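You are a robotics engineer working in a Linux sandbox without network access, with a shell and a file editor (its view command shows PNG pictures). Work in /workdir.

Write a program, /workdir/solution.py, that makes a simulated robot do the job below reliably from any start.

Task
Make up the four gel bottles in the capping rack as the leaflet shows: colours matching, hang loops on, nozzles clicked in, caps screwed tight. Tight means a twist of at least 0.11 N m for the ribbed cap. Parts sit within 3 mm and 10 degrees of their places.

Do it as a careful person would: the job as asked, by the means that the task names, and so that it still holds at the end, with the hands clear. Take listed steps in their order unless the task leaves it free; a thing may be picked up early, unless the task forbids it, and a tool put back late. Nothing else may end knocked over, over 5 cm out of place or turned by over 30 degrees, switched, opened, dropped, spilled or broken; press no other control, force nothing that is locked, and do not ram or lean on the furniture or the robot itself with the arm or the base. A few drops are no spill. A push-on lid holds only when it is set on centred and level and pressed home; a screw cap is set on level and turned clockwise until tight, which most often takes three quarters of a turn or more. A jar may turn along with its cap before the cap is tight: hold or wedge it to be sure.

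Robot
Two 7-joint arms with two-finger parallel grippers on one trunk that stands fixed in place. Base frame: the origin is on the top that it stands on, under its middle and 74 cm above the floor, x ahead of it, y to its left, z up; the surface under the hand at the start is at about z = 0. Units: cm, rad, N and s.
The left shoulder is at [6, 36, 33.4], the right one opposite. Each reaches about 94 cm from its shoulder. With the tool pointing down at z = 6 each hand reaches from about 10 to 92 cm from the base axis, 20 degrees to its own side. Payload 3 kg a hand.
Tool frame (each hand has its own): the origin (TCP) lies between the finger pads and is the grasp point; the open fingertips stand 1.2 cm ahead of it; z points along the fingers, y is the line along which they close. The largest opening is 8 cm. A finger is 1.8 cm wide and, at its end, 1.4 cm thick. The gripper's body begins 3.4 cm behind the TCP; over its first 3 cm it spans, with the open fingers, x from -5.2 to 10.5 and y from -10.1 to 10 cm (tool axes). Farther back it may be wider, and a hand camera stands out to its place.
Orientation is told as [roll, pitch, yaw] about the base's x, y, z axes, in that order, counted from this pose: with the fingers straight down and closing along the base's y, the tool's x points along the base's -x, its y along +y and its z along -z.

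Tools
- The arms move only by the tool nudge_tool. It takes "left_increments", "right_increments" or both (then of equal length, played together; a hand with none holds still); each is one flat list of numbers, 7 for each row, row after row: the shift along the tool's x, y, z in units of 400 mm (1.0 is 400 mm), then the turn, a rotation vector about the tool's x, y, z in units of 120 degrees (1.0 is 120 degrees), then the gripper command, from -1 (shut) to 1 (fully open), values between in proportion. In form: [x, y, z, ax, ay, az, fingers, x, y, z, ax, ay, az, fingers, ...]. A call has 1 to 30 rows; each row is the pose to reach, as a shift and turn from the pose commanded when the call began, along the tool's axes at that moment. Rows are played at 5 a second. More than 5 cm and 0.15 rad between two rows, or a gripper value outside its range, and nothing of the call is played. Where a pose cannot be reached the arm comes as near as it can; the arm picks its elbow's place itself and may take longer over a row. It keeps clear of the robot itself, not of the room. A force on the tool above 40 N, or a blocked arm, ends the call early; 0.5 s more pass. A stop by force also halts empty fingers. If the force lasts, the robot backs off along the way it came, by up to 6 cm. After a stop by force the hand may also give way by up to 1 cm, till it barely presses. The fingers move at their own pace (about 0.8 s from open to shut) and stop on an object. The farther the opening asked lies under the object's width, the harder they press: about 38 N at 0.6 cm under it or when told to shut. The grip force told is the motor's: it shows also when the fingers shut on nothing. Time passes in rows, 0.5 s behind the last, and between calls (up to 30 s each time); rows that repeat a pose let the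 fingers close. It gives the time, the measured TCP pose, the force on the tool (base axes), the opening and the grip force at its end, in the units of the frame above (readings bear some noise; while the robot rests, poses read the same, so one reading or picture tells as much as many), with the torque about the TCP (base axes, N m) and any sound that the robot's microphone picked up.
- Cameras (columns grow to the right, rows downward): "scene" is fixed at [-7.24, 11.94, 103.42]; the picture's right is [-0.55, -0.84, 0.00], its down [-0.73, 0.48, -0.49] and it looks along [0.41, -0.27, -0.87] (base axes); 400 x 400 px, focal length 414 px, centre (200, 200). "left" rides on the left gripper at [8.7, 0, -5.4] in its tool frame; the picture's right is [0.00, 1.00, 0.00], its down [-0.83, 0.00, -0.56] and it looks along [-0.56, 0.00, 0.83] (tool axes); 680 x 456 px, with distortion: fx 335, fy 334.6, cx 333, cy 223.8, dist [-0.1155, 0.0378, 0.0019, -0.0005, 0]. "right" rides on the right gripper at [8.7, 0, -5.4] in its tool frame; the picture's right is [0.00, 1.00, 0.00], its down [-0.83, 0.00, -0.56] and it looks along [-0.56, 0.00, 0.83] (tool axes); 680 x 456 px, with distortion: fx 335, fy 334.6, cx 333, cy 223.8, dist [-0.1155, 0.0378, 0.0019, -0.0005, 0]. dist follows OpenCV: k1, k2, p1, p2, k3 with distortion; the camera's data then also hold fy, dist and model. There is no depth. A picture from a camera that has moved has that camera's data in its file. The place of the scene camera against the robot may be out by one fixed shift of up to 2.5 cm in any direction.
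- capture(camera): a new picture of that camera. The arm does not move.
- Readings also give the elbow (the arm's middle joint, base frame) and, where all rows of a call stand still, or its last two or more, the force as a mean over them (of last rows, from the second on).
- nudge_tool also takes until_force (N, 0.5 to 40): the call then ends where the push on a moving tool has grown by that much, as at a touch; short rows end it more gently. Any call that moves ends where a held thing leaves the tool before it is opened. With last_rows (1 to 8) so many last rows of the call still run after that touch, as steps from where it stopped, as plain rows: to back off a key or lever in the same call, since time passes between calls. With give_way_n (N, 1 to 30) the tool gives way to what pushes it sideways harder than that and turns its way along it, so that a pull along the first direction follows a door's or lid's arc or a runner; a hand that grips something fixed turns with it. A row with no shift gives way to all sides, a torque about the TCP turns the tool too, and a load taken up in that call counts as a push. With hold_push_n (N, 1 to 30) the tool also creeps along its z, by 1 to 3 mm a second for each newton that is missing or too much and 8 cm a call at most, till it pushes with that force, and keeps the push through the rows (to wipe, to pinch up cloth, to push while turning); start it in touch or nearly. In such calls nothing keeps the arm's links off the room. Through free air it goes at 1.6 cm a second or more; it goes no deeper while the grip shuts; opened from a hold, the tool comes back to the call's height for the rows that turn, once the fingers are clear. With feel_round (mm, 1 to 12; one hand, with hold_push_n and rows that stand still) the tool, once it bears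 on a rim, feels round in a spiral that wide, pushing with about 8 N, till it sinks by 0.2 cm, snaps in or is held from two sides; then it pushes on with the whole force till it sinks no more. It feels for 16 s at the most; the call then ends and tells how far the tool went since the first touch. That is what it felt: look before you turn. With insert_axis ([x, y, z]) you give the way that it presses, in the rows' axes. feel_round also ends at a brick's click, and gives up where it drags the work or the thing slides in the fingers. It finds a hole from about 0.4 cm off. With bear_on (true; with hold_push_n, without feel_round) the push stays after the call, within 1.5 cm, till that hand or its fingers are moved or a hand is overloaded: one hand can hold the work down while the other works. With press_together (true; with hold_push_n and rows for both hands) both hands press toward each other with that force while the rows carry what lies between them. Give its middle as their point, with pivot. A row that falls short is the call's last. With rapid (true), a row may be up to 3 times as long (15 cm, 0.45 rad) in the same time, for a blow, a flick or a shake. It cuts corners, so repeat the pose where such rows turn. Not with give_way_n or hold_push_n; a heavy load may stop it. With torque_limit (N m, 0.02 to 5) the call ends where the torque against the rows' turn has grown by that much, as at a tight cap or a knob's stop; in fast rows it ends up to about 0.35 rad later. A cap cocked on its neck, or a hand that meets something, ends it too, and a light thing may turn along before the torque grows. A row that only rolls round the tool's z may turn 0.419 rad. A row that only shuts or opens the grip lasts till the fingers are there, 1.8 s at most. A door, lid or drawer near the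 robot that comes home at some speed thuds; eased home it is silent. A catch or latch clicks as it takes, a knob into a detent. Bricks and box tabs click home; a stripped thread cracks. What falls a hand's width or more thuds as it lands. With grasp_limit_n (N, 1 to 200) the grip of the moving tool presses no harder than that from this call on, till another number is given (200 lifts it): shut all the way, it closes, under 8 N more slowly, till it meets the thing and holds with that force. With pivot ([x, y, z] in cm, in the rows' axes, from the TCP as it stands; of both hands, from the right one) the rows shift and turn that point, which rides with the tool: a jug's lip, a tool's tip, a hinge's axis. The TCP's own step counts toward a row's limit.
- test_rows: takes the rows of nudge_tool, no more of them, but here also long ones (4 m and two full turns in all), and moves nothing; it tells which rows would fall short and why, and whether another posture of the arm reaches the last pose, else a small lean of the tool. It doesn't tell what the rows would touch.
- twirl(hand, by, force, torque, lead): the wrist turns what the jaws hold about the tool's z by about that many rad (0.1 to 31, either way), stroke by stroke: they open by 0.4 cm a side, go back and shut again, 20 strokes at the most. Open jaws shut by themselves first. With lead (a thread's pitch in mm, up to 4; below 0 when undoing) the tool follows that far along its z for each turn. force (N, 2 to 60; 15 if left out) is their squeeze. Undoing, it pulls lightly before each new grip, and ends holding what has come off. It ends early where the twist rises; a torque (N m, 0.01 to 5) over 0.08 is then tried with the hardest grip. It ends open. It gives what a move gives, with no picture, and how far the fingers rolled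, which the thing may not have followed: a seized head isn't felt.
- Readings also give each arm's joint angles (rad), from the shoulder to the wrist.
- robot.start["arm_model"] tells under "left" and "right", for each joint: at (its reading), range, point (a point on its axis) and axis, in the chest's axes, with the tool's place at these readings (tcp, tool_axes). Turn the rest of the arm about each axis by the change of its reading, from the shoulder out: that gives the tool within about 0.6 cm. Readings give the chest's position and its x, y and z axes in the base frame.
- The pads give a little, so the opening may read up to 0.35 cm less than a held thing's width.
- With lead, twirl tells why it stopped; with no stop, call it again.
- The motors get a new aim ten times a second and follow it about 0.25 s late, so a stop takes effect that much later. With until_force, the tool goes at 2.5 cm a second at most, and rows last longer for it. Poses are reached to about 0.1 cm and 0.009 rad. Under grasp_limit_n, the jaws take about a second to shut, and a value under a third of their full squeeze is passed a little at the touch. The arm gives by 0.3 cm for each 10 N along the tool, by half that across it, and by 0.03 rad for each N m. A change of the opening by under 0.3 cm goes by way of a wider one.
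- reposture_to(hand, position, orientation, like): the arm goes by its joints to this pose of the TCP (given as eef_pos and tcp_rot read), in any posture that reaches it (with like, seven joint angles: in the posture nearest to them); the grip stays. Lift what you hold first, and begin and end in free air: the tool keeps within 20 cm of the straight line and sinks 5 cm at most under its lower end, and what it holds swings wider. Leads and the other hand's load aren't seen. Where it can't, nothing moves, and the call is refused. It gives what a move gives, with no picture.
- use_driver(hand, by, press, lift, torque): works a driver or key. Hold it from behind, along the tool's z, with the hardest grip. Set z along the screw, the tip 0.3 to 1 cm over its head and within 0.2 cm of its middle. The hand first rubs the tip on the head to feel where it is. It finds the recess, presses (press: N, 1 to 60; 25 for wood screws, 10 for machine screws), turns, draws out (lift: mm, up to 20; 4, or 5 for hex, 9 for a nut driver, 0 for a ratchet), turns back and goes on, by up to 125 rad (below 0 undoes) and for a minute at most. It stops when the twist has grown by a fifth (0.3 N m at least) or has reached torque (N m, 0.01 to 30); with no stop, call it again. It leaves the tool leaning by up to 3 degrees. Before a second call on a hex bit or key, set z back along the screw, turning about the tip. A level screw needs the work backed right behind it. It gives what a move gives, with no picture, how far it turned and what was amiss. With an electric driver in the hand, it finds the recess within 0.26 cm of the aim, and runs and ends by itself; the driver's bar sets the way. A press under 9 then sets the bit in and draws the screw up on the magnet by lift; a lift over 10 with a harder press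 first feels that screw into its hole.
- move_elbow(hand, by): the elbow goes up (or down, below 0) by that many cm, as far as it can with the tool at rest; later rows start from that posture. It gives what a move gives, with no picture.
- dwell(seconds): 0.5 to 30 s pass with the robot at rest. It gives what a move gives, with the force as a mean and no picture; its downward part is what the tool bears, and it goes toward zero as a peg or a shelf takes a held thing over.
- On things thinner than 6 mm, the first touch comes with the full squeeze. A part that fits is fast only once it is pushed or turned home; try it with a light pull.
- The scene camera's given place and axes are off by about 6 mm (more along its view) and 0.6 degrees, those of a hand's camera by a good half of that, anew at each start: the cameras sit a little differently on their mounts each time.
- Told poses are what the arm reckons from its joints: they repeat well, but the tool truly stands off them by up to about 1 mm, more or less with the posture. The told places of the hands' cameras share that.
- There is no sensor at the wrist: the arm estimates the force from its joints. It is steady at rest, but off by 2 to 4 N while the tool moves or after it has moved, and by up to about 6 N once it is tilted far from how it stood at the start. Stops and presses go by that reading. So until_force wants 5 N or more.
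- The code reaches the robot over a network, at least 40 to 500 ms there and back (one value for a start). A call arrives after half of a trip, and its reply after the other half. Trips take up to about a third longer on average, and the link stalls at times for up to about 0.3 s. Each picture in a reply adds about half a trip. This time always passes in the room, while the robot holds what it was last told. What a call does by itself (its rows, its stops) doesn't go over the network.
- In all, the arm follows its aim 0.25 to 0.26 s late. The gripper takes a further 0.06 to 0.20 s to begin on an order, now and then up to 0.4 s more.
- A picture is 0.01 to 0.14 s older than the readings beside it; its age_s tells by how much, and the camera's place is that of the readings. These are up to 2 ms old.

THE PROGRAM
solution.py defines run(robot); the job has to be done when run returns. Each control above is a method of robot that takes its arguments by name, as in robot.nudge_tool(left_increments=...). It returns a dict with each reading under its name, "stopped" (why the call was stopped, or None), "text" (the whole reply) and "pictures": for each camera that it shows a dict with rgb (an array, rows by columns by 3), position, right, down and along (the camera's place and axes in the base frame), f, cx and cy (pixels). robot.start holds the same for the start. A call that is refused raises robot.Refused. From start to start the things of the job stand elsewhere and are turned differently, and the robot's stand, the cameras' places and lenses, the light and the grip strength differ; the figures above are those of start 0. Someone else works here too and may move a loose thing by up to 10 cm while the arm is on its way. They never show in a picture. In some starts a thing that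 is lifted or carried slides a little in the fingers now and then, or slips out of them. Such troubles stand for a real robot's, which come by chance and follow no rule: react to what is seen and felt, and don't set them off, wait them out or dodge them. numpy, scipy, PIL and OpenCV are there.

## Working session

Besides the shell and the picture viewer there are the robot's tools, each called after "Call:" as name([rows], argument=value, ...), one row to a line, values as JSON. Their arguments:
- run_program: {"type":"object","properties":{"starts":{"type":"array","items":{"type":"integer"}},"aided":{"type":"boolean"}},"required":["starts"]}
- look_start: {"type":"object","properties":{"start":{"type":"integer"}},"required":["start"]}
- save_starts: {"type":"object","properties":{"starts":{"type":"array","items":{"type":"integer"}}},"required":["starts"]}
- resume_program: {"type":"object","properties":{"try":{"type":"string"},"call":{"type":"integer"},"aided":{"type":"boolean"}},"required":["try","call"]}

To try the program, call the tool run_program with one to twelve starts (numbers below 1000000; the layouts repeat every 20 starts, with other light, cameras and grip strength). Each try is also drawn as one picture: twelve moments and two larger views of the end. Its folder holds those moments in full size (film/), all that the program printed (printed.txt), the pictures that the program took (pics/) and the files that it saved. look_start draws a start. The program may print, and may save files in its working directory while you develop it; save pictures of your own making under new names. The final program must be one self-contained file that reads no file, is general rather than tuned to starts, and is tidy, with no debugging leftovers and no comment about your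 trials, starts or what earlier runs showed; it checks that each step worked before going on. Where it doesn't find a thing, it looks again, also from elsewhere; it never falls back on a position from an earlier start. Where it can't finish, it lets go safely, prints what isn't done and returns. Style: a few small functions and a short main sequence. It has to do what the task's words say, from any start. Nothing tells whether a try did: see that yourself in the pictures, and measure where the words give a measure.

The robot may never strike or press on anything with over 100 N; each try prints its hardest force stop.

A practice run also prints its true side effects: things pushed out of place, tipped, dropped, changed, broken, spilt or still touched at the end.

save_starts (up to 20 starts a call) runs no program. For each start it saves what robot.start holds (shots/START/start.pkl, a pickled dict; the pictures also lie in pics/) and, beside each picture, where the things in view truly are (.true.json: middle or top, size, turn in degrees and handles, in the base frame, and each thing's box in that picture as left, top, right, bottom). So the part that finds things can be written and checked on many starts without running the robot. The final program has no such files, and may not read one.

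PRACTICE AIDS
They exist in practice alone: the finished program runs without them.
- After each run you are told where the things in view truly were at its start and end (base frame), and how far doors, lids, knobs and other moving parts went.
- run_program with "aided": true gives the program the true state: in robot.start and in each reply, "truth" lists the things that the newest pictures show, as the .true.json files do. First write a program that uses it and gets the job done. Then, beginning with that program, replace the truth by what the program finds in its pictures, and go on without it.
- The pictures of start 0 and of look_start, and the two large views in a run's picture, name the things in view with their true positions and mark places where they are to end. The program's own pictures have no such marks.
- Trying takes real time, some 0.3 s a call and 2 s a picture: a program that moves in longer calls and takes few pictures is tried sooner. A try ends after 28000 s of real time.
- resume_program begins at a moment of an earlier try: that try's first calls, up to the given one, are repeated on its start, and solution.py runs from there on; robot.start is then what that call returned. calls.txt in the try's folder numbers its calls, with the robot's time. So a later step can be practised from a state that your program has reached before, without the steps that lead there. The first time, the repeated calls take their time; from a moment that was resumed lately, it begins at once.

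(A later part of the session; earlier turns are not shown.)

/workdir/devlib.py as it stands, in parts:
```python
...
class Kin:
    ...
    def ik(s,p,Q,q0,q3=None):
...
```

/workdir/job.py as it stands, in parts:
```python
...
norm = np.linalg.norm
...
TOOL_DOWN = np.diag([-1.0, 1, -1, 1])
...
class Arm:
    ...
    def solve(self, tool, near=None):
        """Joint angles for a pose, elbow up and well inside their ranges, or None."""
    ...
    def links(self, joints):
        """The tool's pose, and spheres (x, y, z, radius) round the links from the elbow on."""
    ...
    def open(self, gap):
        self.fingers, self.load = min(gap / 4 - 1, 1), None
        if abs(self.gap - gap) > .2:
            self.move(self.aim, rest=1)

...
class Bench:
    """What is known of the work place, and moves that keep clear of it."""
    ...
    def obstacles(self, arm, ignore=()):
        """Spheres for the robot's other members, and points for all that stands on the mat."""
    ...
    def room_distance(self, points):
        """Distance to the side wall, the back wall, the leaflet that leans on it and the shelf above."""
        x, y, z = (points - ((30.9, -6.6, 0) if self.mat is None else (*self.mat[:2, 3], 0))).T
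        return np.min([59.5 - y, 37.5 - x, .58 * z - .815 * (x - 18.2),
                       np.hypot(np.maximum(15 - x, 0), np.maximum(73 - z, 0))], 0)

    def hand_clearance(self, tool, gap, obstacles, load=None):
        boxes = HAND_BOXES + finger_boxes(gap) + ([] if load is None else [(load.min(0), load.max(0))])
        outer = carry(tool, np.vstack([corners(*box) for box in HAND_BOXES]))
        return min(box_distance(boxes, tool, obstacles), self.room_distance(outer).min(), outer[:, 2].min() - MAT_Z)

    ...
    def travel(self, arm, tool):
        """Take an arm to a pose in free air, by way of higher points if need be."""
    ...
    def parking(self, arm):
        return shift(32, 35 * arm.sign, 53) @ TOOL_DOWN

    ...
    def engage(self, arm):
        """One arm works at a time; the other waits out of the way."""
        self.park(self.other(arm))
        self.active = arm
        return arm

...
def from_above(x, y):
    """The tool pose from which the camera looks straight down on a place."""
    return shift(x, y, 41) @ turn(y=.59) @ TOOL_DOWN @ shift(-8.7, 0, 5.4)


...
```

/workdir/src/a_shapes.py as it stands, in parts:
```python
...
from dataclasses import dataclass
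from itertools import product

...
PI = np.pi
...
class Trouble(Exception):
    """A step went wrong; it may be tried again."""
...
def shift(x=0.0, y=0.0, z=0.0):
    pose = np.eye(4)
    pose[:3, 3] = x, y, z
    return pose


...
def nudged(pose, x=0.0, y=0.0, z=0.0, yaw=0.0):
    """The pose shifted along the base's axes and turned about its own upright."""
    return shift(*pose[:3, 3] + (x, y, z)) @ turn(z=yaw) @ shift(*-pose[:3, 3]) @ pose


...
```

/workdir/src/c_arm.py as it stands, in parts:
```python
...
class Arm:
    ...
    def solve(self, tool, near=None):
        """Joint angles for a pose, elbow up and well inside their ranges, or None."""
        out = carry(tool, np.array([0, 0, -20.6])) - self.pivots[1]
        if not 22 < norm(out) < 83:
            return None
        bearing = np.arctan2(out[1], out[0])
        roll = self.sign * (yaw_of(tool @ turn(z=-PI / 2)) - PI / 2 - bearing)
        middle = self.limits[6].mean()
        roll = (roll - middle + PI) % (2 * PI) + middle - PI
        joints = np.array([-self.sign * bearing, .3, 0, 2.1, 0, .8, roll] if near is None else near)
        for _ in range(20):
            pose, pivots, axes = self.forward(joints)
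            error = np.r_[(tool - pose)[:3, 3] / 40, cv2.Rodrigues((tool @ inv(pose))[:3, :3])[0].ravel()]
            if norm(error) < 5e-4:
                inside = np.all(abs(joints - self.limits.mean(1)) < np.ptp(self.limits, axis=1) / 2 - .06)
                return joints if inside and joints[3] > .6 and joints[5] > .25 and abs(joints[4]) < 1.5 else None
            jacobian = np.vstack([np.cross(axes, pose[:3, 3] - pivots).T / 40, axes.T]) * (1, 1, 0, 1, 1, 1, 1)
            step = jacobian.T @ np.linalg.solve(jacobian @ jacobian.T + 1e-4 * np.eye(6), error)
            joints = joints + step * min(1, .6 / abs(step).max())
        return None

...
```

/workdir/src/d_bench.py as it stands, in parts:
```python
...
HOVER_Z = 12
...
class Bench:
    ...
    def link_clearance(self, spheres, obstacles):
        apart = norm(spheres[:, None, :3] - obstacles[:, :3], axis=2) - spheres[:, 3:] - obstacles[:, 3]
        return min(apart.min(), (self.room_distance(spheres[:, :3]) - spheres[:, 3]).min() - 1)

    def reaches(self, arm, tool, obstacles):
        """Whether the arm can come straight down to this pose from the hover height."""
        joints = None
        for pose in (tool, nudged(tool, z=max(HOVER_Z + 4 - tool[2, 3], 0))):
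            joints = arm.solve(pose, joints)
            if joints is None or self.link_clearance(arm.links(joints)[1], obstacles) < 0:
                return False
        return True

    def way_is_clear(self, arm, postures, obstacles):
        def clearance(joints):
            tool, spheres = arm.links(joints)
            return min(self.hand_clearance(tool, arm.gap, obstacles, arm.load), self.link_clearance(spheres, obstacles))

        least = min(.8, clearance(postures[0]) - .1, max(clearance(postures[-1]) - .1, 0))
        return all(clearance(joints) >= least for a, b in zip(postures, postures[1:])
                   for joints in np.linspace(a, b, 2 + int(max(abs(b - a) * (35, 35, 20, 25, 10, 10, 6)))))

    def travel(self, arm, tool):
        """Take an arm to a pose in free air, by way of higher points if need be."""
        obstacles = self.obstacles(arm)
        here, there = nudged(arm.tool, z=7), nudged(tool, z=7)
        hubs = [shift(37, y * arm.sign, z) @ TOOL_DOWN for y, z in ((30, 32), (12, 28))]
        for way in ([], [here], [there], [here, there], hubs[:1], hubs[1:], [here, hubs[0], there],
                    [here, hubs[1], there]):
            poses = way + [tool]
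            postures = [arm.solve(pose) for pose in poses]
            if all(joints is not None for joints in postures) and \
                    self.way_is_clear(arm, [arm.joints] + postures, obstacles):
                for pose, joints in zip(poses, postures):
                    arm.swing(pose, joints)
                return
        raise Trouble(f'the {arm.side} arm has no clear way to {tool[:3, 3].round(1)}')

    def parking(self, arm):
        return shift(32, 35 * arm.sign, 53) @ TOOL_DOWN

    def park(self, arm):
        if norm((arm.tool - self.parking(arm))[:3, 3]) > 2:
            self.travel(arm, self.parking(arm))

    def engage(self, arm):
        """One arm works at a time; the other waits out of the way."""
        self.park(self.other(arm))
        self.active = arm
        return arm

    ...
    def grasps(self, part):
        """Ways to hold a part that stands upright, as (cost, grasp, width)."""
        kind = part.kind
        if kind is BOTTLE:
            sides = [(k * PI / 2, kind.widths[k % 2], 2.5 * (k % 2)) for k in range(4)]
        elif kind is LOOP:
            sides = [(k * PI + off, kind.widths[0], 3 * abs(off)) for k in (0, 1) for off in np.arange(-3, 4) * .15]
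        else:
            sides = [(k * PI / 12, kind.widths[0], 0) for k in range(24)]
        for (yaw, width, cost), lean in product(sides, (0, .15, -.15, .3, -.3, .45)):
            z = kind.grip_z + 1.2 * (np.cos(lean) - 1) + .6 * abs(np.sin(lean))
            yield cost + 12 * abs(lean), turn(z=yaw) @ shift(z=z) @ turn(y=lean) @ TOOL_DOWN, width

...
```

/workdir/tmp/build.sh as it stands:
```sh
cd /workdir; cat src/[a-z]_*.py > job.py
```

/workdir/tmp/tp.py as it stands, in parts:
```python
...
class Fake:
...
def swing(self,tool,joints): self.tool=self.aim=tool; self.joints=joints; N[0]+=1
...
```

```bash
cd /workdir; cat src/e_job.py; cat tmp/tp.py; cat tmp/data.py
```

```text
# ---------------------------------------------------------------- finding things

def racked_bodies(bench):
    return [body for part in bench.parts if part.done for body in part.bodies()]


def of_the_mat(bench, view):
    """The view, segmented, without the rack and what stands in it."""
    rack = carry(bench.arms[0].rack, corners((-3.7, -13.8, MAT_Z - RACK_Z), (3.7, 13.8, 0)))
    return view.without([rack] + racked_bodies(bench)).segment(bench.mat)


def rests(part):
    """The ways in which a part may rest on the mat."""
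    return [shift(z=PEG_Z if part.kind is LOOP else MAT_Z)]


def spot(bench, part, views):
    """Where the views show a part on the mat, apart from the others, or None."""
    others = [other for other in bench.parts if other is not part and other.pose is not None]
    taken = np.array([body.mean(0) for other in others for body in other.bodies()]).reshape(-1, 3)

    def allowed(pose):
        return np.all(abs(carry(inv(bench.mat), pose[:3, 3])[:2]) < np.add(MAT_SIZE, 3) / 2) and \
            np.all(norm(taken[:, :2] - pose[:2, 3], axis=1) > 1.7)

    pose, value = locate(views, part.kind, part.colour, rests(part), allowed)
    return pose if value > .25 else None


def from_above(x, y):
    """The tool pose from which the camera looks straight down on a place."""
    return shift(x, y, 41) @ turn(y=.59) @ TOOL_DOWN @ shift(-8.7, 0, 5.4)


def calibrate(bench, arm, rack):
    """Find how this arm's camera sits and where it sees the rack; returns the views taken."""
    views = []
    for x, y, z, yaw in ((0, -6, 17, 0), (2, 0, 12, .7), (2, 0, 17, 1.6), (0, 6, 14, PI)):
        bench.travel(arm, nudged(rack @ shift(x, y * arm.sign, z - RACK_Z), yaw=-yaw * arm.sign) @ TOOL_DOWN)
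        views.append(arm.look())
    arm.rack, arm.mount, share = fit_mount(views, rack)
    if share < .6:
        raise Trouble(f'the {arm.side} camera does not see the rack clearly')
    return views


def read_patches(bench, rack, views):
    """Which pocket has which colour; returns the rack's pose with the patches on its -x side."""
    views = [view.without([]).segment(bench.mat) for view in views]
    pockets = {}
    for y in POCKETS_Y:
        patch = carry(rack, corners((PATCH_X - .3, y - 1, 0), (PATCH_X + .3, y + 1, 0)))[None]
        votes = {colour: sum(view.sample(np.float32(view.colours[colour]), view.project(patch)).sum() for view in views)
                 for colour in HUES}
        pockets[max(votes, key=votes.get)] = y
    if len(pockets) < len(POCKETS_Y):
        raise Trouble('the colour patches of the rack cannot be told apart')
    return pockets


def get_bearings(bench):
    """Find the mat, the rack and the parts, and calibrate both cameras."""
    right, left = bench.arms
    bench.engage(right)
    views = []
    for y in (-24, 4):
        bench.travel(right, from_above(37, y))
        views.append(right.look())
    rack = find_rectangle(views, RACK_SIZE, RACK_Z, 1, np.arange(-.6, .61, .1))
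    bench.mat = find_rectangle(views, MAT_SIZE, MAT_Z, -1, [0])
    if rack is None or bench.mat is None:
        raise Trouble('the rack on its mat is not in view')
    rack = nudged(fit_rack(views, rack, (6, 4, 2))[0])
    rack[2, 3] = RACK_Z
    close = calibrate(bench, right, rack)
    for view in views:
        view.remount(right.mount)
    bench.mat = find_rectangle(views, MAT_SIZE, MAT_Z, -1, [0])
    bench.pockets = read_patches(bench, right.rack, views + close)
    close += calibrate(bench, bench.engage(left), right.rack)
    for y in (8, 28):
        bench.travel(left, from_above(*bench.mat[:2, 3] + (3, y)))
        views.append(left.look())
    search(bench, [of_the_mat(bench, view) for view in views])
    bench.pegs = [part.pose for part in bench.parts if part.kind is LOOP and part.pose is not None]


def lookouts(bench):
    """Tool poses from which to search the mat: from above, then lower and from both sides."""
    x, y = bench.mat[:2, 3]
    yield from (from_above(x + 3, y + along) for along in (0, 25, -25))
    for along, yaw in product((27, 9, -9, -27), (0, PI)):
        yield shift(x + 3 - 6 * np.cos(yaw), y + along, 24) @ turn(z=yaw) @ TOOL_DOWN


def search(bench, views=(), wanted=None):
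    """Look from one place after another until the missing parts are found."""
    views, places = list(views), lookouts(bench)
    while True:
        missing = [part for part in wanted or bench.parts if part.pose is None]
        for part in sorted(missing, key=lambda part: part.kind is NOZZLE) if len(views) > 1 else ():
            part.pose = spot(bench, part, views)
        place = next(places, None)
        if place is None or all(part.pose is not None for part in missing):
            return
        for arm in (bench.active, bench.other(bench.active)):
            if bench.reaches(arm, place, bench.obstacles_when_engaged(arm, ())):
                bench.travel(bench.engage(arm), place)
                views.append(of_the_mat(bench, arm.look()))
                break


def refresh(bench, view):
    """Follow loose parts that this view shows to have been moved."""
    for part in bench.parts:
        if not part.done:
            here = -1 if part.pose is None else agreement(view, part.kind, part.colour, part.pose)
            if here < .3:
                pose = spot(bench, part, [view])
                if pose is not None or here < -.3:
                    part.pose = pose


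# ---------------------------------------------------------------- handling a part

def sight(bench, part, plan):
    """Come down over a part and measure its pose; returns False if the plan no longer holds."""
    arm, kind, planned = plan.arm, part.kind, part.pose
    arm.open(plan.width + FINGER_PLAY)
    bench.travel(arm, nudged(planned @ plan.grasp, z=HOVER_Z + 2 - (planned @ plan.grasp)[2, 3]))
    views = []
    for rise in (None, max(body[:, 2].max() for body in part.bodies()) + 2.3):
        if rise:
            tool = part.pose @ plan.grasp
            arm.move(nudged(tool, z=rise - tool[2, 3]))
        views.append(of_the_mat(bench, arm.look()))
        refresh(bench, views[-1])
        if part.pose is None or norm((part.pose - planned)[:3, 3]) > 1.5:
            return False
        pose, share = refine(views, kind, part.pose)
        if share < .4 or agreement(views[-1], kind, part.colour, pose) < .25:
            part.pose = None
            return False
        part.pose = pose
        room = bench.descent_clearance(pose @ plan.grasp, plan.width, bench.obstacles(arm, [part]))
        if room < LEAST_CLEARANCE / 2:
            return False
    return True


def pick_up(bench, part, plan):
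    """Grip the part and lift it; returns a view of it in the fingers, taken before the lift."""
    arm, tool = plan.arm, part.pose @ plan.grasp
    arm.move(nudged(tool, z=arm.aim[2, 3] - tool[2, 3] - .3))
    if arm.move(tool, step=.5, until_force=8):
        raise Trouble(f'the fingers met something on the way to the {part}')
    arm.shut()
    pose, part.pose = part.pose, None
    if abs(arm.gap - plan.width + .1) > .35:
        raise Trouble(f'the fingers did not close on the {part}')
    held = inv(arm.tool) @ pose
    plan.grasp = inv(shift(y=-held[1, 3]) @ held)
    arm.load = carry(inv(plan.grasp), np.vstack(part.kind.solids))
    view = arm.look()
    arm.rise_to(HOVER_Z + plan.grasp[2, 3])
    return view


def in_hand(view, part, grasp):
    """The grasp as a view of the held part shows it."""
    def pose_of(values):
        return view.tool @ shift(values[0], 0, values[1]) @ turn(y=values[2]) @ inv(grasp)

    values, share = fit_edges([view], lambda view, at: part_edges(part.kind, view, at), pose_of, np.zeros(3),
                              lambda values: values * (3, 3, 5), (12, 8, 5, 3, 2.5))
    return values, share


def insert(bench, part, plan, gripped):
    """Bring the held part home and let go of it there."""
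    arm, kind = plan.arm, part.kind
    bench.travel(arm, nudged(bench.home(part, arm.rack, plan.home_yaw), z=HOVER_Z - kind.home_z) @ plan.grasp)
    view = arm.look()
    in_hand(gripped, part, plan.grasp), in_hand(view, part, plan.grasp)
    rack, share = fit_rack([view.without(racked_bodies(bench) + [carry(arm.tool, arm.load)])], arm.rack)
    if share < .5:
        rack = arm.rack
    home = bench.home(part, rack, plan.home_yaw)
    ring = [(np.cos(k * PI / 3), np.sin(k * PI / 3)) for k in (0, 3, 1, 4, 2, 5)]
    for x, y in [(0, 0)] + [np.multiply(way, size) for size in (.09, .18) for way in ring]:
        tool = nudged(home, x, y) @ plan.grasp
        arm.move(nudged(tool, z=kind.entry_z - kind.home_z + .6))
        arm.move(nudged(tool, z=-.4), step=.15 if kind is NOZZLE else .25, until_force=7)
        short = (arm.tool - tool)[2, 3]
        if kind is NOZZLE and short < .5:
            snapped = 'snap' in arm.reply['text']
            if not snapped:
                arm.move(nudged(tool, z=-.8), step=.1, until_force=12)
                snapped = 'snap' in arm.reply['text']
            if snapped:
                break
        elif short < .5:
            break
    else:
        raise Trouble(f'the {part} does not go home')
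    arm.move(nudged(arm.aim, z=arm.tool[2, 3] - arm.aim[2, 3]))
    part.pose, part.done = nudged(home, x, y), True
    if kind is CAP:
        tighten(bench, part, plan)
    arm.open(plan.width + FINGER_PLAY)
    arm.rise_to(HOVER_Z + 2)
    arm.look()


def tighten(bench, part, plan):
    arm = plan.arm
    if plan.grasp[2, 2] > -.995:
        arm.open(plan.width + FINGER_PLAY)
        arm.move(nudged(part.pose, z=CAP.grip_z) @ turn(z=yaw_of(plan.grasp) + PI) @ TOOL_DOWN)
    for _ in range(3):
        stopped = arm.call('twirl', hand=arm.side, by=16, force=20, torque=.2, lead=2.5)
        arm.aim, arm.fingers, arm.load = arm.tool, arm.gap / 4 - 1, None
        if 'torque' in stopped:
            return
    raise Trouble(f'the {part} does not get tight')


def recover(bench):
    arm = bench.active
    arm.open(min(arm.gap + FINGER_PLAY, 8))
    arm.rise_to(HOVER_Z + 2)


def do_step(bench, kind):
    """Bring the four parts of one kind home, the easiest first."""
    for _ in range(14):
        left = [part for part in bench.parts if part.kind is kind and not part.done]
        if not left:
            return
        try:
            search(bench, wanted=left)
            plans = [(part, bench.plan(part)) for part in left if part.pose is not None]
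            plans = [(part, plan) for part, plan in plans if plan]
            if not plans:
                raise Trouble(f'no {kind.name} can be reached')
            part, plan = min(plans, key=lambda pair: pair[1].cost)
            bench.engage(plan.arm)
            if sight(bench, part, plan):
                insert(bench, part, plan, pick_up(bench, part, plan))
            else:
                plan.arm.rise_to(HOVER_Z + 2)
        except Trouble as trouble:
            print('Trouble:', trouble)
            recover(bench)
    raise Trouble(f'not every {kind.name} is in its place')


def run(robot):
    bench = Bench(robot)
    try:
        get_bearings(bench)
        for kind in STEPS:
            do_step(bench, kind)
    except Trouble as trouble:
        print('Giving up:', trouble)
    for arm in bench.arms:
        bench.park(arm)
    print('Not done:', ', '.join(str(part) for part in bench.parts if not part.done) or 'nothing')
# offline planning test with true layouts
from tv import *
import job
KN={'hang loop':LOOP,'dropper nozzle':NOZZLE,'ribbed cap':CAP}
def kind(t): return BOTTLE if t['name'].startswith('open') else KN.get(t['name'])
class Fake:
    class Refused(Exception): pass
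    def __init__(s,n): s.start=pickle.load(open(f'/workdir/shots/{n}/start.pkl','rb'))
def swing(self,tool,joints): self.tool=self.aim=tool; self.joints=joints; N[0]+=1
Arm.swing=swing; N=[0]
def mk(s):
    b=Bench(Fake(s)); T=truth(data(s)); rk=rackpos(T)
    b.engage(b.arms[0])
    for y in (-24,4): b.travel(b.arms[0],from_above(37,y))
    b.mat=shift(rk[0]+5.5,rk[1],.6); b.pockets=dict(zip(HUES,POCKETS_Y[::-1]))
    for a in b.arms:
        b.engage(a); a.rack=rack=shift(*rk,3.2)
        for x, y, z, yaw in ((0, -6, 17, 0), (2, 0, 12, .7), (2, 0, 17, 1.6), (0, 6, 14, PI)):
            b.travel(a, nudged(rack @ shift(x, y * a.sign, z - RACK_Z), yaw=-yaw * a.sign) @ TOOL_DOWN)
    for y in (8, 28): b.travel(a, from_above(*b.mat[:2, 3] + (3, y)))
    for k in STEPS:
        ts=[t for t in T if kind(t) is k]
        if k is BOTTLE: ts.sort(key=lambda t:['mint','lemon','rose','lavender'].index(t['name'].split()[1]))
        if k is LOOP: ts=[dict(centre=[rk[0]+x+.75,rk[1]+y],yaw=0) for x,y in ((-.5,-27.5),(6,-27.5),(5,-20.5),(-1.5,-20.5))]
        for p,t in zip([p for p in b.parts if p.kind is k],ts): p.pose=shift(t['centre'][0]-.75*(k is LOOP),t['centre'][1],1.4 if k is LOOP else .6)@turn(z=np.radians(t['yaw']))
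    b.pegs=[p.pose for p in b.parts if p.kind is LOOP]
    return b
if __name__=='__main__':
  for s in map(int,sys.argv[1:] or range(20)):
    t0=time.time(); N[0]=0; out=''
    try:
      b=mk(s); out=f'[{N[0]}] '
      for k in STEPS:
        for i in range(4):
            left=[p for p in b.parts if p.kind is k and not p.done]
            pl=[(p,b.plan(p)) for p in left]; ok=[x for x in pl if x[1]]
            if not ok: out+=f' !!{left[0]} {left[0].pose[:2,3].round(1)} '; left[0].done=True; left[0].pose=b.home(left[0],b.arms[0].rack); continue
            p,pl=min(ok,key=lambda x:x[1].cost); a=b.engage(pl.arm); a.gap=pl.width+1.1; t=p.pose@pl.grasp
            b.travel(a,nudged(t,z=14-t[2,3])); p.pose=None; a.load=carry(inv(pl.grasp),np.vstack(k.solids)); a.gap=pl.width
            t=nudged(t,z=HOVER_Z+pl.grasp[2,3]-t[2,3]); a.swing(t,a.solve(t))
            h=b.home(p,a.rack,pl.home_yaw); b.travel(a,nudged(h,z=HOVER_Z-k.home_z)@pl.grasp); p.pose=h; p.done=True; a.load=None
            lean=np.degrees(np.arccos(-pl.grasp[2,2]))
            out+=a.side[0].upper()+(f'({pl.cost:.1f},{lean:.0f}d)' if pl.cost>2.4 else '')
        out+=' '
    except Trouble as e: out+=f' TROUBLE {e}'
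    print(s,round(time.time()-t0,1),N[0],out)
import pickle,glob,numpy as np,json
def data(s):
    return pickle.load(open(f"/workdir/runs/{'014' if s<10 else '015'}_start{s}/data.pkl",'rb'))
def truth(D):
    T={}
    for k in D:
        if k.endswith('_truth'):
            for t in D[k]: T[(t['name'],round(t['centre'][0]),round(t['centre'][1]))]=t
    return list(T.values())
def rackpos(T):
    lo=[t['centre'] for t in T if t['name']=='hang loop']
    return np.array([max(p[0] for p in lo)-37.2+30.4, min(p[1] for p in lo)+34.1-6.6])
```

View /workdir/start0/pics/000_scene.png

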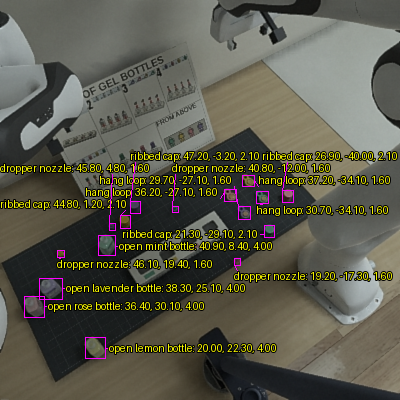

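```bash
cd /workdir; cat tmp/tv.py; cat devlib.py | head -120; sh tmp/build.sh; cd tmp; timeout 500 python3 tp.py 0 1 2
```

```text
import sys,time; sys.path.insert(0,'/workdir'); sys.path.insert(0,'/workdir/tmp')
from job import *
from data import *
CAM=np.eye(4); CAM[:3,:3]=Rotation.from_matrix(np.c_[[0,1,0],[-.8296,0,-.5584],[-.5584,0,.8296]]).as_matrix(); CAM[:3,3]=8.7,0,-5.4
def V(p,m=np.zeros(6),gap=8):
    v=View(p,np.eye(4),gap,m); v.tool=v.told@inv(CAM); return v
if __name__=='__main__':
  out={}
  for s in range(20):
    D=data(s); T=truth(D); rk=rackpos(T); t0=time.time()
    v=V(D['right_s1'])
    rack=find_rectangle([v],RACK_SIZE,RACK_Z,1,np.arange(-.6,.61,.1))
    rack,sh=fit_rack([v],rack,(6,4,2))
    mat=find_rectangle([v,V(D['right_s0'])],MAT_SIZE,MAT_Z,-1,[0])
    print(s,'rack',(rack[:2,3]-rk).round(2),round(sh,2),'mat',(mat[:2,3]-rk-[5.5,0]).round(2),end=' ')
    o={}
    for h in ('right','left'):
        vs=[V(D[f'{h}_c{i}']) for i in range(4)]+[V(D[f'{h}_s1']),V(D[f'{h}_s0'])]
        r,m,sh=fit_mount(vs,shift(*rack[:2,3],RACK_Z)); o[h]=(r,m)
        sc=[(fit_rack([x],r,(3,2))[0]-r)[:3,3] for x in vs[:4]]
        print('|',(r[:2,3]-rk).round(2),m[:3].round(2),round(sh,2),np.abs(sc).max(0).round(2),end=' ')
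    print(round(time.time()-t0,1)); out[s]=o
  pickle.dump(out,open('/workdir/tmp/cal.pkl','wb'))
import numpy as np, cv2, pickle, os, time
from scipy.spatial.transform import Rotation as Rot
R0=np.diag([-1.,1,-1])
def rpy(r): return Rot.from_euler('xyz',r).as_matrix()@R0
def ori(yaw=0,pitch=0,roll=0): return rpy([roll,pitch,yaw])
class Bot:
    def __init__(s,robot):
        s.r=robot; s.last=robot.start; s.cmd={}; s.g={'left':1.,'right':1.}; s.n=0
        for h in s.g: s.cmd[h]=s.pose(h)
    def pose(s,h): return np.array(s.last[h+'_eef_pos'],float), rpy(s.last[h+'_tcp_rot'])
    def rows(s,h,poses,**kw):
        p0,Q0=s.cmd[h]; out=[]
        for p,Q,g in poses:
            out+=list(Q0.T@(p-p0)/40)+list(Rot.from_matrix(Q0.T@Q).as_rotvec()/np.radians(120))+[g]
        s.last=s.r.nudge_tool(**{h+'_increments':[float(v) for v in out]},**kw)
        s.g[h]=poses[-1][2]
        if s.last['stopped'] or kw: s.cmd[h]=s.pose(h)
        else: s.cmd[h]=(np.array(poses[-1][0],float),poses[-1][1])
        return s.last
    def move(s,h,p=None,Q=None,g=None,step=4.0,hold=0,astep=0.14,**kw):
        p0,Q0=s.cmd[h]
        p=p0 if p is None else np.array(p,float); Q=Q0 if Q is None else Q; g=s.g[h] if g is None else g
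        rv=Rot.from_matrix(Q0.T@Q).as_rotvec()
        n=int(max(1,np.ceil(np.linalg.norm(p-p0)/step),np.ceil(np.linalg.norm(rv)/astep)))
        P=[(p0+(p-p0)*k/n,Q0@Rot.from_rotvec(rv*k/n).as_matrix(),g) for k in range(1,n+1)]+[(p,Q,g)]*hold
        while P:
            r=s.rows(h,P[:30],**kw); P=P[30:]
            if r['stopped']: break
        return r
    def show(s,h,tag=''):
        l=s.last
        print(tag,'t',l['time'],l[h+'_eef_pos'],l[h+'_tcp_rot'],'F',l[h+'_force'],'M',l[h+'_moment'],'gap',l[h+'_finger_gap'],l[h+'_gripper_force'],'stop',l['stopped'])
    def snap(s,h,name):
        r=s.r.capture(camera=h); p=r['pictures'][h]
        pickle.dump(r,open(name+'.pkl','wb'))
        cv2.imwrite(name+'.png',p['rgb'][:,:,::-1])
        return p
    def campose(s,cam,Q):
        return np.array(cam,float)-Q@np.array([8.7,0,-5.4])
    def js(s,h,tag=''):
        l=s.last; print(tag,'t',l['time'],l[h+'_eef_pos'],l[h+'_tcp_rot'],'q',l[h+'_joint angles'],'elb',l[h+'_elbow'],l['stopped'])
    def repo(s,h,p,Q,like=None):
        e=Rot.from_matrix(Q@R0.T).as_euler('xyz')
        kw={} if like is None else {'like':[float(v) for v in like]}
        try: s.last=s.r.reposture_to(hand=h,position=[float(v) for v in p],orientation=[float(v) for v in e],**kw)
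        except s.r.Refused as ex:
            print('REFUSED',ex); return None
        s.cmd[h]=(np.array(p,float),Q) if not s.last['stopped'] else s.pose(h)
        return s.last
class Kin:
    def __init__(s,start,h):
        m=start['arm_model'][h]; s.at=np.array(m['at']); s.rng=np.array(m['range']); s.pt=np.array(m['point'])+np.array(start['chest position'])
        s.ax=np.array(m['axis']); s.ax/=np.linalg.norm(s.ax,axis=1)[:,None]
        s.tcp=np.array(m['tcp'])+np.array(start['chest position']); s.Q=Rot.from_matrix(np.array(m['tool_axes']).T).as_matrix()
    def fk(s,q):
        R=np.eye(3); t=np.zeros(3); P=[];A=[]
        for i in range(7):
            p=R@s.pt[i]+t; a=R@s.ax[i]; P.append(p); A.append(a)
            D=cv2.Rodrigues(a*(q[i]-s.at[i]))[0]
            R=D@R; t=D@(t-p)+p
        return R@s.tcp+t,R@s.Q,np.array(P),np.array(A)
    def ik(s,p,Q,q0,q3=None):
        q=np.array(q0,float)
        if q3 is not None: q[2]=q3
        for it in range(60):
            pp,QQ,P,A=s.fk(q)
            e=np.r_[(p-pp)/40,cv2.Rodrigues(Q@QQ.T)[0].ravel()]
            if np.linalg.norm(e)<1e-4: return q
            J=np.vstack([np.cross(A,pp-P).T/40,A.T])
            if q3 is not None: J[:,2]=0
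            dq=J.T@np.linalg.solve(J@J.T+1e-4*np.eye(6),e)
            q=np.clip(q+dq*min(1,0.5/np.abs(dq).max()),s.rng[:,0],s.rng[:,1])
        return None
0 0.1 4  TROUBLE the right arm has no clear way to [30.4 -0.6 17. ]
1 0.1 4  TROUBLE the right arm has no clear way to [30.4  4.4 17. ]
2 0.0 0  TROUBLE the left arm has no clear way to [32. 35. 53.]
```

```bash
cd /workdir/tmp; cat > dbg1.py <<'E'
from tp import *
np.set_printoptions(precision=2,suppress=True,linewidth=160)
def detail(b,arm,joints):
    obs=b.obstacles(arm); tool,sp=arm.links(joints)
    apart=norm(sp[:,None,:3]-obs[:,:3],axis=2)-sp[:,3:]-obs[:,3]
    i,j=np.unravel_index(apart.argmin(),apart.shape)
    rd=b.room_distance(sp[:,:3])-sp[:,3]
    return f'tool {tool[:3,3]} hand {b.hand_clearance(tool,arm.gap,obs):.2f} link {apart.min():.2f} (sp{i} {sp[i]} obs {obs[j]}) room {rd.min():.2f} sp{rd.argmin()}'
if __name__=='__main__':
  b=Bench(Fake(0)); r,l=b.arms
  b.engage(r)
  for y in (-24,4): b.travel(r,from_above(37,y))
  b.mat=shift(35.9,-6.6,.6); r.rack=shift(30.4,-6.6,3.2)
  t=shift(30.4,-.6,17)@TOOL_DOWN
  q=r.solve(t); print(q); print(detail(b,r,r.joints))
  if q is not None:
    for j in np.linspace(r.joints,q,6): print(detail(b,r,j))
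  b=Bench(Fake(2)); r,l=b.arms
  q=l.solve(b.parking(l)); print(q)
  for j in np.linspace(l.joints,q,6): print(detail(b,l,j))
E
python3 dbg1.py
```

```text
None
tool [41.22  4.   31.67] hand 9.00 link 12.56 (sp5 [43.4   4.54 55.13  6.5 ] obs [34.5 24.9 56.4  3.2]) room 12.88 sp5
NoneTraceback (most recent call last):
  File "/workdir/tmp/dbg1.py", line 20, in <module>
    for j in np.linspace(l.joints,q,6): print(detail(b,l,j))
             ~~~~~~~~~~~^^^^^^^^^^^^^^
    delta = np.subtract(stop, start, dtype=type(dt))
TypeError: unsupported operand type(s) for -: 'NoneType' and 'float'
```

```bash
cd /workdir/tmp; cat > dbg2.py <<'E'
from tp import *
np.set_printoptions(precision=2,suppress=True,linewidth=160)
from devlib import Kin
for n in (0,2):
  b=Bench(Fake(n)); r,l=b.arms
  print(r.limits.T, r.zero, r.pivots, r.axes)
  for a,t in ((r,shift(30.4,-.6,17)@TOOL_DOWN),(l,b.parking(l)),(r,b.parking(r))):
    K=Kin(a.robot.start,a.side); az=np.arctan2(t[1,3]-36*a.sign,t[0,3]-6); sg=a.sign
    print(a.side, a.solve(t), K.ik(t[:3,3],t[:3,:3],[-sg*az,0,0,2.4,0,.8,sg*(0-az)],0))
E
python3 dbg2.py
```

```text
[[-2.86 -1.73 -2.86  0.1  -2.86 -0.58 -3.65]
 [ 2.86  1.73  2.86  3.04  2.86  3.12  2.08]] [-0.15 -0.2   0.01  2.24  0.    1.1  -0.14] [[  5.99 -35.99  33.39]
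 [  5.99 -35.99  33.39]
 [ -0.3  -35.07  64.35]
 [  7.7  -36.19  66.01]
 [ 45.3  -41.5   55.97]
 [ 45.3  -41.5   55.97]
 [ 54.02 -42.74  45.27]] [[ 0.    0.    1.  ]
 [ 0.14  0.99  0.  ]
 [-0.2   0.03  0.98]
 [ 0.14  0.99 -0.  ]
 [ 0.88 -0.12 -0.45]
 [ 0.14  0.99  0.  ]
 [ 0.    0.   -1.  ]]
right None [ 0.97 -0.06  0.    2.63  0.    0.58  0.97]
left [ 0.04 -0.89  0.    2.31 -0.    1.73  0.04] [ 0.04 -0.89  0.    2.31 -0.    1.73  0.04]
right None [ 0.04 -0.89  0.    2.31  0.    1.73  0.04]
[[-2.86 -1.73 -2.86  0.1  -2.86 -0.58 -3.65]
 [ 2.86  1.73  2.86  3.04  2.86  3.12  2.08]] [ 0.26  0.04  0.08  1.98 -0.    1.12  0.35] [[  6.   -36.01  33.41]
 [  6.   -36.01  33.41]
 [  7.33 -35.65  64.98]
 [ 15.08 -32.85  64.63]
 [ 50.95 -19.84  55.33]
 [ 50.95 -19.84  55.33]
 [ 59.22 -16.83  44.63]] [[ 0.    0.    1.  ]
 [-0.26  0.97  0.  ]
 [ 0.04  0.01  1.  ]
 [-0.34  0.94  0.  ]
 [ 0.85  0.31 -0.44]
 [-0.34  0.94  0.  ]
 [-0.    0.   -1.  ]]
right [ 0.97 -0.06  0.    2.62  0.    0.57  0.97] [ 0.97 -0.06  0.    2.62  0.    0.57  0.97]
left None [ 0.04 -0.89  0.    2.31  0.    1.73  0.04]
right [ 0.04 -0.89  0.    2.31 -0.    1.72  0.04] [ 0.04 -0.89  0.    2.31 -0.    1.72  0.04]
```

```bash
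cd /workdir; sed -i 's/yaw_of(tool @ turn(z=-PI \/ 2)) - PI \/ 2 - bearing/np.arctan2(-tool[0, 1], tool[1, 1]) - bearing/' src/c_arm.py; sh tmp/build.sh; cd tmp; timeout 570 python3 tp.py
```

```text
0 4.9 70 [17] RRR(2.6,9d)L(2.8,9d) LLLL(2.6,0d) LLLR RLLL(5.0,9d) 
1 5.1 71 [15] RRR(2.7,0d)R(3.6,17d) LLLL(2.6,9d) RRL(2.8,9d)R(4.3,9d) RLLL(4.5,17d) 
2 5.0 63 [14] LLL !!purple bottle [22.1 33.2]  LLLL LLRR LLLL(3.9,17d) 
3 5.1 69 [15] LRRR LLLL LLR(2.8,9d)R(3.6,17d) LLLL 
4 5.8 72 [17] LLLR(4.0,9d) LLL(2.6,0d)L(3.4,0d) RRRR RLL(3.0,0d)L(3.5,9d) 
5 8.6 74 [17] LRRR(3.6,17d) LLLL(2.6,0d) RRRR(3.1,9d) RLLL(5.4,26d) 
6 3.6 69 [15] RRRR(7.3,9d) LLLL LRRL LLLL 
7 0.7 21 [14] RR TROUBLE the right arm has no clear way to [21.7 22.2 14. ]
8 3.9 74 [17] LRRR LLLL(2.6,0d) RRRL LLL(2.7,0d)R(4.6,17d) 
9 4.4 70 [17] RRRL(2.8,9d) LLLL(3.9,0d) LLRR RRR(3.6,17d)L(4.8,9d) 
10 0.8 27 [15] LRL(2.8,9d) TROUBLE the right arm has no clear way to [24.4 33.3 14. ]
11 6.3 59 [15] RL(2.8,9d)R(4.6,17d) !!green bottle [15.  24.4]  LLLL R(2.8,9d)R(3.6,17d)L(4.1,9d) TROUBLE the right arm has no clear way to [22.3 29.6 14. ]
12 10.8 76 [15] RRL(5.4,17d)R(7.7,17d) LLLL LL(2.5,0d)R(2.8,9d)L(6.1,17d) LRRR(6.7,17d) 
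13 0.6 23 [17] LL TROUBLE the left arm has no clear way to [32. 35. 53.]
14 4.6 68 [15] RRRR(7.4,9d) LLLL LLLR(2.8,9d) RRRL(2.4,0d) 
15 0.1 12  TROUBLE the left arm has no clear way to [30.4 19.4 14. ]
16 0.8 26 [17] LR TROUBLE the right arm has no clear way to [23.3 25.2 14. ]
17 4.5 52 [15] RRRR LLLL LLL(3.1,9d) TROUBLE the right arm has no clear way to [23.1 30.4 14. ]
18 7.8 75 [15] RRRR(6.9,9d) LLLL(3.4,0d) RRRL(2.8,9d) LLRL(7.5,17d) 
19 0.1 12  TROUBLE the left arm has no clear way to [25.4 14.4 14. ]
```

```bash
cd /workdir/tmp; cat > dbg3.py <<'E'
from dbg1 import *
import tp
old=Bench.travel
def travel(self,arm,tool):
    try: old(self,arm,tool)
    except Trouble:
        print('FAIL',arm.side,'from',arm.tool[:3,3],'q',arm.joints,'to',tool[:3,3], np.degrees(np.arctan2(-tool[0,1], tool[1,1])).round(), tool[2,2].round(2))
        q=arm.solve(tool); print(' q',q)
        if q is not None:
            for j in np.linspace(arm.joints,q,6): print('   ',detail(self,arm,j))
        raise
Bench.travel=travel
src=open('tp.py').read().split("if __name__=='__main__':")[1]
exec('if 1:'+src)
E
python3 dbg3.py 7 10 11 13 15 16 17 19
```

```text
FAIL right from [30.4  0.1 16.8] q [ 0.98 -0.04  0.    2.61  0.    0.57  0.98] to [21.7 22.2 14. ] -139.0 -0.99
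 q [ 1.29  0.47  0.    1.91  0.1   0.89 -2.64]
    tool [30.4  0.1 16.8] hand 7.48 link 8.99 (sp4 [ 15.06 -11.86  47.23   6.5 ] obs [ 0.   0.  48.   3.7]) room 30.54 sp1
    tool [29.89  4.79 16.75] hand 7.46 link 7.28 (sp4 [15.55 -7.92 47.1   6.5 ] obs [ 0.   0.  48.   3.7]) room 29.35 sp1
    tool [28.75  9.45 16.43] hand 7.28 link 5.87 (sp4 [15.52 -3.95 46.68  6.5 ] obs [ 0.   0.  48.   3.7]) room 28.71 sp1
    tool [27.   13.97 15.86] hand 6.32 link 4.89 (sp4 [14.96 -0.05 45.99  6.5 ] obs [ 0.   0.  44.   3.7]) room 28.63 sp1
    tool [24.64 18.25 15.04] hand 6.42 link 4.20 (sp4 [13.88  3.7  45.02  6.5 ] obs [ 0.   0.  44.   3.7]) room 29.15 sp1
    tool [21.7 22.2 14. ] hand 2.00 link -0.05 (sp5 [14.51 18.46 36.12  6.5 ] obs [ 5.77 30.52 33.4   8.7 ]) room 30.24 sp1
7 0.8 21 [14] RR TROUBLE the right arm has no clear way to [21.7 22.2 14. ]
FAIL right from [ 32. -35.  53.] q [ 0.04 -0.89  0.    2.31 -0.    1.73  0.04] to [24.4 33.3 14. ] 45.0 -0.9
 q [1.25 1.16 0.   0.68 0.2  1.71 0.45]
    tool [ 32. -35.  53.] hand 9.00 link 14.36 (sp3 [ -2.44 -36.31  63.84   7.  ] obs [  6.02 -35.99  35.     8.7 ]) room 13.10 sp7
    tool [ 41.79 -24.77  54.82] hand 8.73 link 14.48 (sp2 [ -8.06 -40.04  61.38   7.  ] obs [  6.02 -35.99  35.     8.7 ]) room 1.36 sp7
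    tool [48.34 -9.57 51.41] hand 9.00 link 14.29 (sp2 [  4.09 -37.1   64.91   7.  ] obs [  6.02 -35.99  35.     8.7 ]) room -5.80 sp7
    tool [48.14  8.14 42.77] hand 9.00 link 8.36 (sp5 [42.6   8.85 65.66  6.5 ] obs [34.5 24.9 64.   3.2]) room 2.40 sp6
    tool [39.7  23.97 29.76] hand 7.62 link -6.00 (sp5 [35.92 24.46 53.01  6.5 ] obs [34.5 24.9 56.4  3.2]) room 16.52 sp6
    tool [24.4 33.3 14. ] hand 2.85 link 1.12 (sp5 [22.06 34.4  37.42  6.5 ] obs [ 6.   36.01 35.    8.7 ]) room 12.04 sp7
10 0.9 27 [15] LRL(2.8,9d) TROUBLE the right arm has no clear way to [24.4 33.3 14. ]
FAIL right from [ 32. -35.  53.] q [ 0.04 -0.89  0.    2.31 -0.    1.73  0.04] to [22.3 29.6 14. ] -49.0 -0.9
 q [1.29 0.55 0.   1.86 0.72 0.59 1.57]
    tool [ 32. -35.  53.] hand 9.00 link 14.37 (sp3 [ -2.44 -36.31  63.86   7.  ] obs [  6.   -35.99  35.     8.7 ]) room 8.10 sp7
    tool [ 40.61 -22.77  50.34] hand 9.00 link 14.60 (sp2 [-11.21 -41.07  59.41   7.  ] obs [  6.   -35.99  35.     8.7 ]) room -0.75 sp7
    tool [44.23 -7.57 45.14] hand 9.00 link 14.39 (sp2 [ -2.4  -40.99  63.45   7.  ] obs [  6.   -35.99  35.     8.7 ]) room 0.92 sp7
    tool [42.    8.07 37.26] hand 9.00 link 13.59 (sp5 [34.63  1.72 58.71  6.5 ] obs [34.5 24.9 56.4  3.2]) room 9.57 sp7
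    tool [34.19 21.32 26.73] hand 9.00 link 4.27 (sp5 [28.51 13.59 48.25  6.5 ] obs [29.5 24.9 56.4  3.2]) room 21.35 sp7
    tool [22.3 29.6 14. ] hand 1.33 link -0.48 (sp5 [17.42 21.84 35.7   6.5 ] obs [ 5.76 30.52 33.4   8.7 ]) room 26.09 sp1
11 6.4 59 [15] RL(2.8,9d)R(4.6,17d) !!green bottle [15.  24.4]  LLLL R(2.8,9d)R(3.6,17d)L(4.1,9d) TROUBLE the right arm has no clear way to [22.3 29.6 14. ]
FAIL left from [ 30.4 -16.5  16.8] q [ 1.14  0.31  0.    2.11 -0.    0.72  1.14] to [32. 35. 53.] -0.0 -1.0
 q [ 0.04 -0.89  0.    2.31 -0.    1.73  0.04]
    tool [ 30.4 -16.5  16.8] hand 7.42 link 9.23 (sp1 [ 9.32 18.16 60.93  7.5 ] obs [ 0.   0.  60.   3.7]) room 18.72 sp2
    tool [39.39 -7.52 26.97] hand 9.00 link 10.53 (sp7 [39.39 -7.52 48.97  5.8 ] obs [ 34.5 -24.9  56.4   3.2]) room 11.70 sp2
    tool [44.17  4.06 36.01] hand 9.00 link 14.33 (sp2 [ 1.89 39.42 64.55  7.  ] obs [ 5.99 35.99 35.    8.7 ]) room 6.48 sp2
    tool [44.18 16.25 43.55] hand 9.00 link 14.44 (sp2 [-5.23 41.79 62.37  7.  ] obs [ 5.99 35.99 35.    8.7 ]) room 3.09 sp0
    tool [39.76 27.09 49.28] hand 9.00 link 14.65 (sp2 [-12.56  40.88  58.52   7.  ] obs [ 5.99 35.99 35.    8.7 ]) room 1.84 sp0
    tool [32. 35. 53.] hand 7.80 link 14.37 (sp3 [-2.45 36.32 63.86  7.  ] obs [ 5.99 35.99 35.    8.7 ]) room 4.07 sp5
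13 0.6 23 [17] LL TROUBLE the left arm has no clear way to [32. 35. 53.]
FAIL left from [32.4 13.4 17. ] q [ 0.71 -0.29  0.    2.88 -0.    0.55 -0.89] to [30.4 19.4 14. ] -180.0 -1.0
 q None
15 0.1 12  TROUBLE the left arm has no clear way to [30.4 19.4 14. ]
FAIL right from [30.4  3.3 16.8] q [ 1.01  0.03  0.    2.52 -0.    0.59  1.01] to [23.3 25.2 14. ] 15.0 -0.99
 q [1.27 0.54 0.   1.81 0.16 0.88 0.9 ]
    tool [30.39  3.29 16.81] hand 7.49 link 7.91 (sp4 [15.43 -9.43 47.05  6.5 ] obs [ 0.   0.  48.   3.7]) room 29.69 sp1
    tool [30.09  7.95 16.73] hand 7.35 link 6.77 (sp4 [16.02 -5.48 46.82  6.5 ] obs [ 0.   0.  48.   3.7]) room 28.74 sp1
    tool [29.21 12.55 16.4 ] hand 8.66 link 6.11 (sp4 [16.15 -1.56 46.33  6.5 ] obs [ 0.   0.  48.   3.7]) room 28.30 sp1
    tool [27.78 17.02 15.82] hand 8.83 link 5.88 (sp4 [15.84  2.25 45.57  6.5 ] obs [ 0.   0.  44.   3.7]) room 28.37 sp1
    tool [25.8  21.26 15.01] hand 6.48 link 3.45 (sp5 [18.11 16.93 36.84  6.5 ] obs [ 5.78 30.5  33.4   8.7 ]) room 25.23 sp7
    tool [23.3 25.2 14. ] hand 3.62 link -0.49 (sp5 [16.47 20.78 36.1   6.5 ] obs [ 5.78 30.5  33.4   8.7 ]) room 21.05 sp7
16 0.8 26 [17] LR TROUBLE the right arm has no clear way to [23.3 25.2 14. ]
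FAIL right from [ 32. -35.  53.] q [ 0.04 -0.89  0.    2.31  0.    1.73  0.04] to [23.1 30.4 14. ] -174.0 -0.96
 q [ 1.26  0.71  0.    1.52  0.31  1.06 -2.16]
    tool [ 32. -35.  53.] hand 9.00 link 14.37 (sp3 [ -2.44 -36.33  63.85   7.  ] obs [  6.01 -36.01  35.     8.7 ]) room 13.10 sp7
    tool [ 40.64 -24.6   51.51] hand 9.00 link 14.58 (sp2 [-10.45 -40.78  59.97   7.  ] obs [  6.01 -36.01  35.     8.7 ]) room 3.45 sp7
    tool [ 45.37 -10.33  46.73] hand 9.00 link 14.37 (sp2 [ -0.82 -39.97  64.02   7.  ] obs [  6.01 -36.01  35.     8.7 ]) room -0.37 sp7
    tool [44.2   5.67 38.64] hand 9.00 link 11.97 (sp5 [37.    3.58 60.97  6.5 ] obs [34.5 24.9 64.   3.2]) room 7.27 sp7
    tool [36.45 20.32 27.53] hand 9.00 link 0.50 (sp5 [31.05 16.94 50.2   6.5 ] obs [29.5 24.9 56.4  3.2]) room 19.99 sp7
    tool [23.1 30.4 14. ] hand 5.24 link -0.64 (sp5 [19.35 26.6  36.94  6.5 ] obs [ 5.78 30.5  33.41  8.7 ]) room 26.02 sp7
17 4.6 52 [15] RRRR LLLL LLL(3.1,9d) TROUBLE the right arm has no clear way to [23.1 30.4 14. ]
FAIL left from [27.4  8.4 17. ] q [ 0.91 -0.29  0.    2.88 -0.    0.55 -0.69] to [25.4 14.4 14. ] -180.0 -1.0
 q None
19 0.1 12  TROUBLE the left arm has no clear way to [25.4 14.4 14. ]
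```

```bash
cd /workdir; python3 - <<'E'
import re
p='src/d_bench.py'; s=open(p).read()
old=s[s.index("    def way_is_clear"):s.index("    def parking")]
new='''    def travel(self, arm, tool):
        """Take an arm to a pose in free air, by way of other points if need be."""
        obstacles = self.obstacles(arm)
        hubs = [shift(x, y * arm.sign, z) @ TOOL_DOWN for x, y, z in ((37, 30, 32), (35, 12, 26), (33, -8, 22))]
        poses = [arm.tool, tool, nudged(arm.tool, z=7), nudged(tool, z=7), nudged(tool, 5, 0, 3)] + hubs
        postures = [arm.joints] + [arm.solve(pose) for pose in poses[1:]]

        def clearance(joints):
            pose, spheres = arm.links(joints)
            return min(self.hand_clearance(pose, arm.gap, obstacles, arm.load), self.link_clearance(spheres, obstacles))

        @cache
        def clear(a, b):
            if postures[a] is None or postures[b] is None:
                return False
            least = min([.8] + [clearance(postures[end]) - .15 for end in {a, b} & {0, 1}])
            count = 2 + int(max(abs(postures[b] - postures[a]) * (35, 35, 20, 25, 10, 10, 6)))
            return (a == 0 or least > -1) and all(
                clearance(joints) >= least for joints in np.linspace(postures[a], postures[b], count))

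        for via in chain(*(permutations(range(2, len(poses)), count) for count in range(4))):
            if postures[1] is not None and clearance(postures[1]) > -1 and all(map(clear, (0, *via), (*via, 1))):
                for stop in (*via, 1):
                    arm.swing(poses[stop], postures[stop])
                return
        raise Trouble(f'the {arm.side} arm has no clear way to {tool[:3, 3].round(1)}')

'''
s=s.replace(old,new)
s=s.replace('''        for pose in (tool, nudged(tool, z=max(HOVER_Z + 4 - tool[2, 3], 0))):
            joints = arm.solve(pose, joints)''','''        for z in np.linspace(0, max(HOVER_Z + 4 - tool[2, 3], 0), 3):
            joints = arm.solve(nudged(tool, z=z), joints)''')
s=s.replace("(0, .15, -.15, .3, -.3, .45)","(0, .15, -.15, .3, -.3, .45, -.45, .6, .75)")
open(p,'w').write(s)
p='src/a_shapes.py'; s=open(p).read()
s=s.replace("from itertools import product","from functools import cache\nfrom itertools import chain, permutations, product")
open(p,'w').write(s)
p='tmp/tp.py'; s=open(p).read()
s=s.replace("(0, 6, 14, PI)","(0, -3, 14, PI)")
open(p,'w').write(s)
E
sh tmp/build.sh; cd tmp; timeout 570 python3 dbg3.py 2 7 10 11 13 15 16 17 19
```

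```text
2 5.6 66 [14] LLLL(9.0,43d) LLLL LLRR LLLL(3.9,17d) 
7 6.2 67 [14] RRR(4.3,9d)L(4.6,17d) LLLL LR(2.8,9d)R(3.1,9d)R(3.6,17d) RRRL(3.2,0d) 
10 3.9 70 [15] LRL(2.8,9d)R(7.8,26d) LLLL(2.6,9d) LLLR(2.8,9d) RRRR 
11 8.6 81 [15] RL(2.8,9d)R(4.6,17d)R(11.2,43d) LLLL R(2.8,9d)R(3.6,17d)L(4.1,9d)R(6.8,26d) RRL(3.4,0d)L(3.7,17d) 
13 6.9 75 [16] LLRR L(2.6,0d)LL(2.6,0d)L(10.9,26d) RRRL(2.8,9d) LLLL 
15 9.7 70 [15] RRL(2.8,9d)L(4.3,9d) LLLL(3.6,17d) LRRL(8.2,34d) RRRR(6.3,26d) 
16 5.9 73 [16] LRRL(2.8,9d) LLLL(2.6,0d) LLLR RLR(2.8,9d)R(7.2,34d) 
17 5.9 68 [15] RRRR LLLL LLL(3.1,9d)R(7.0,26d) RRRR 
19 15.7 71 [16] LR(7.8,26d)R(11.8,34d) !!green bottle [15.4  4.5]  LLLL(4.0,17d) RRRR(8.7,26d) RRLL(4.0,17d) 
```

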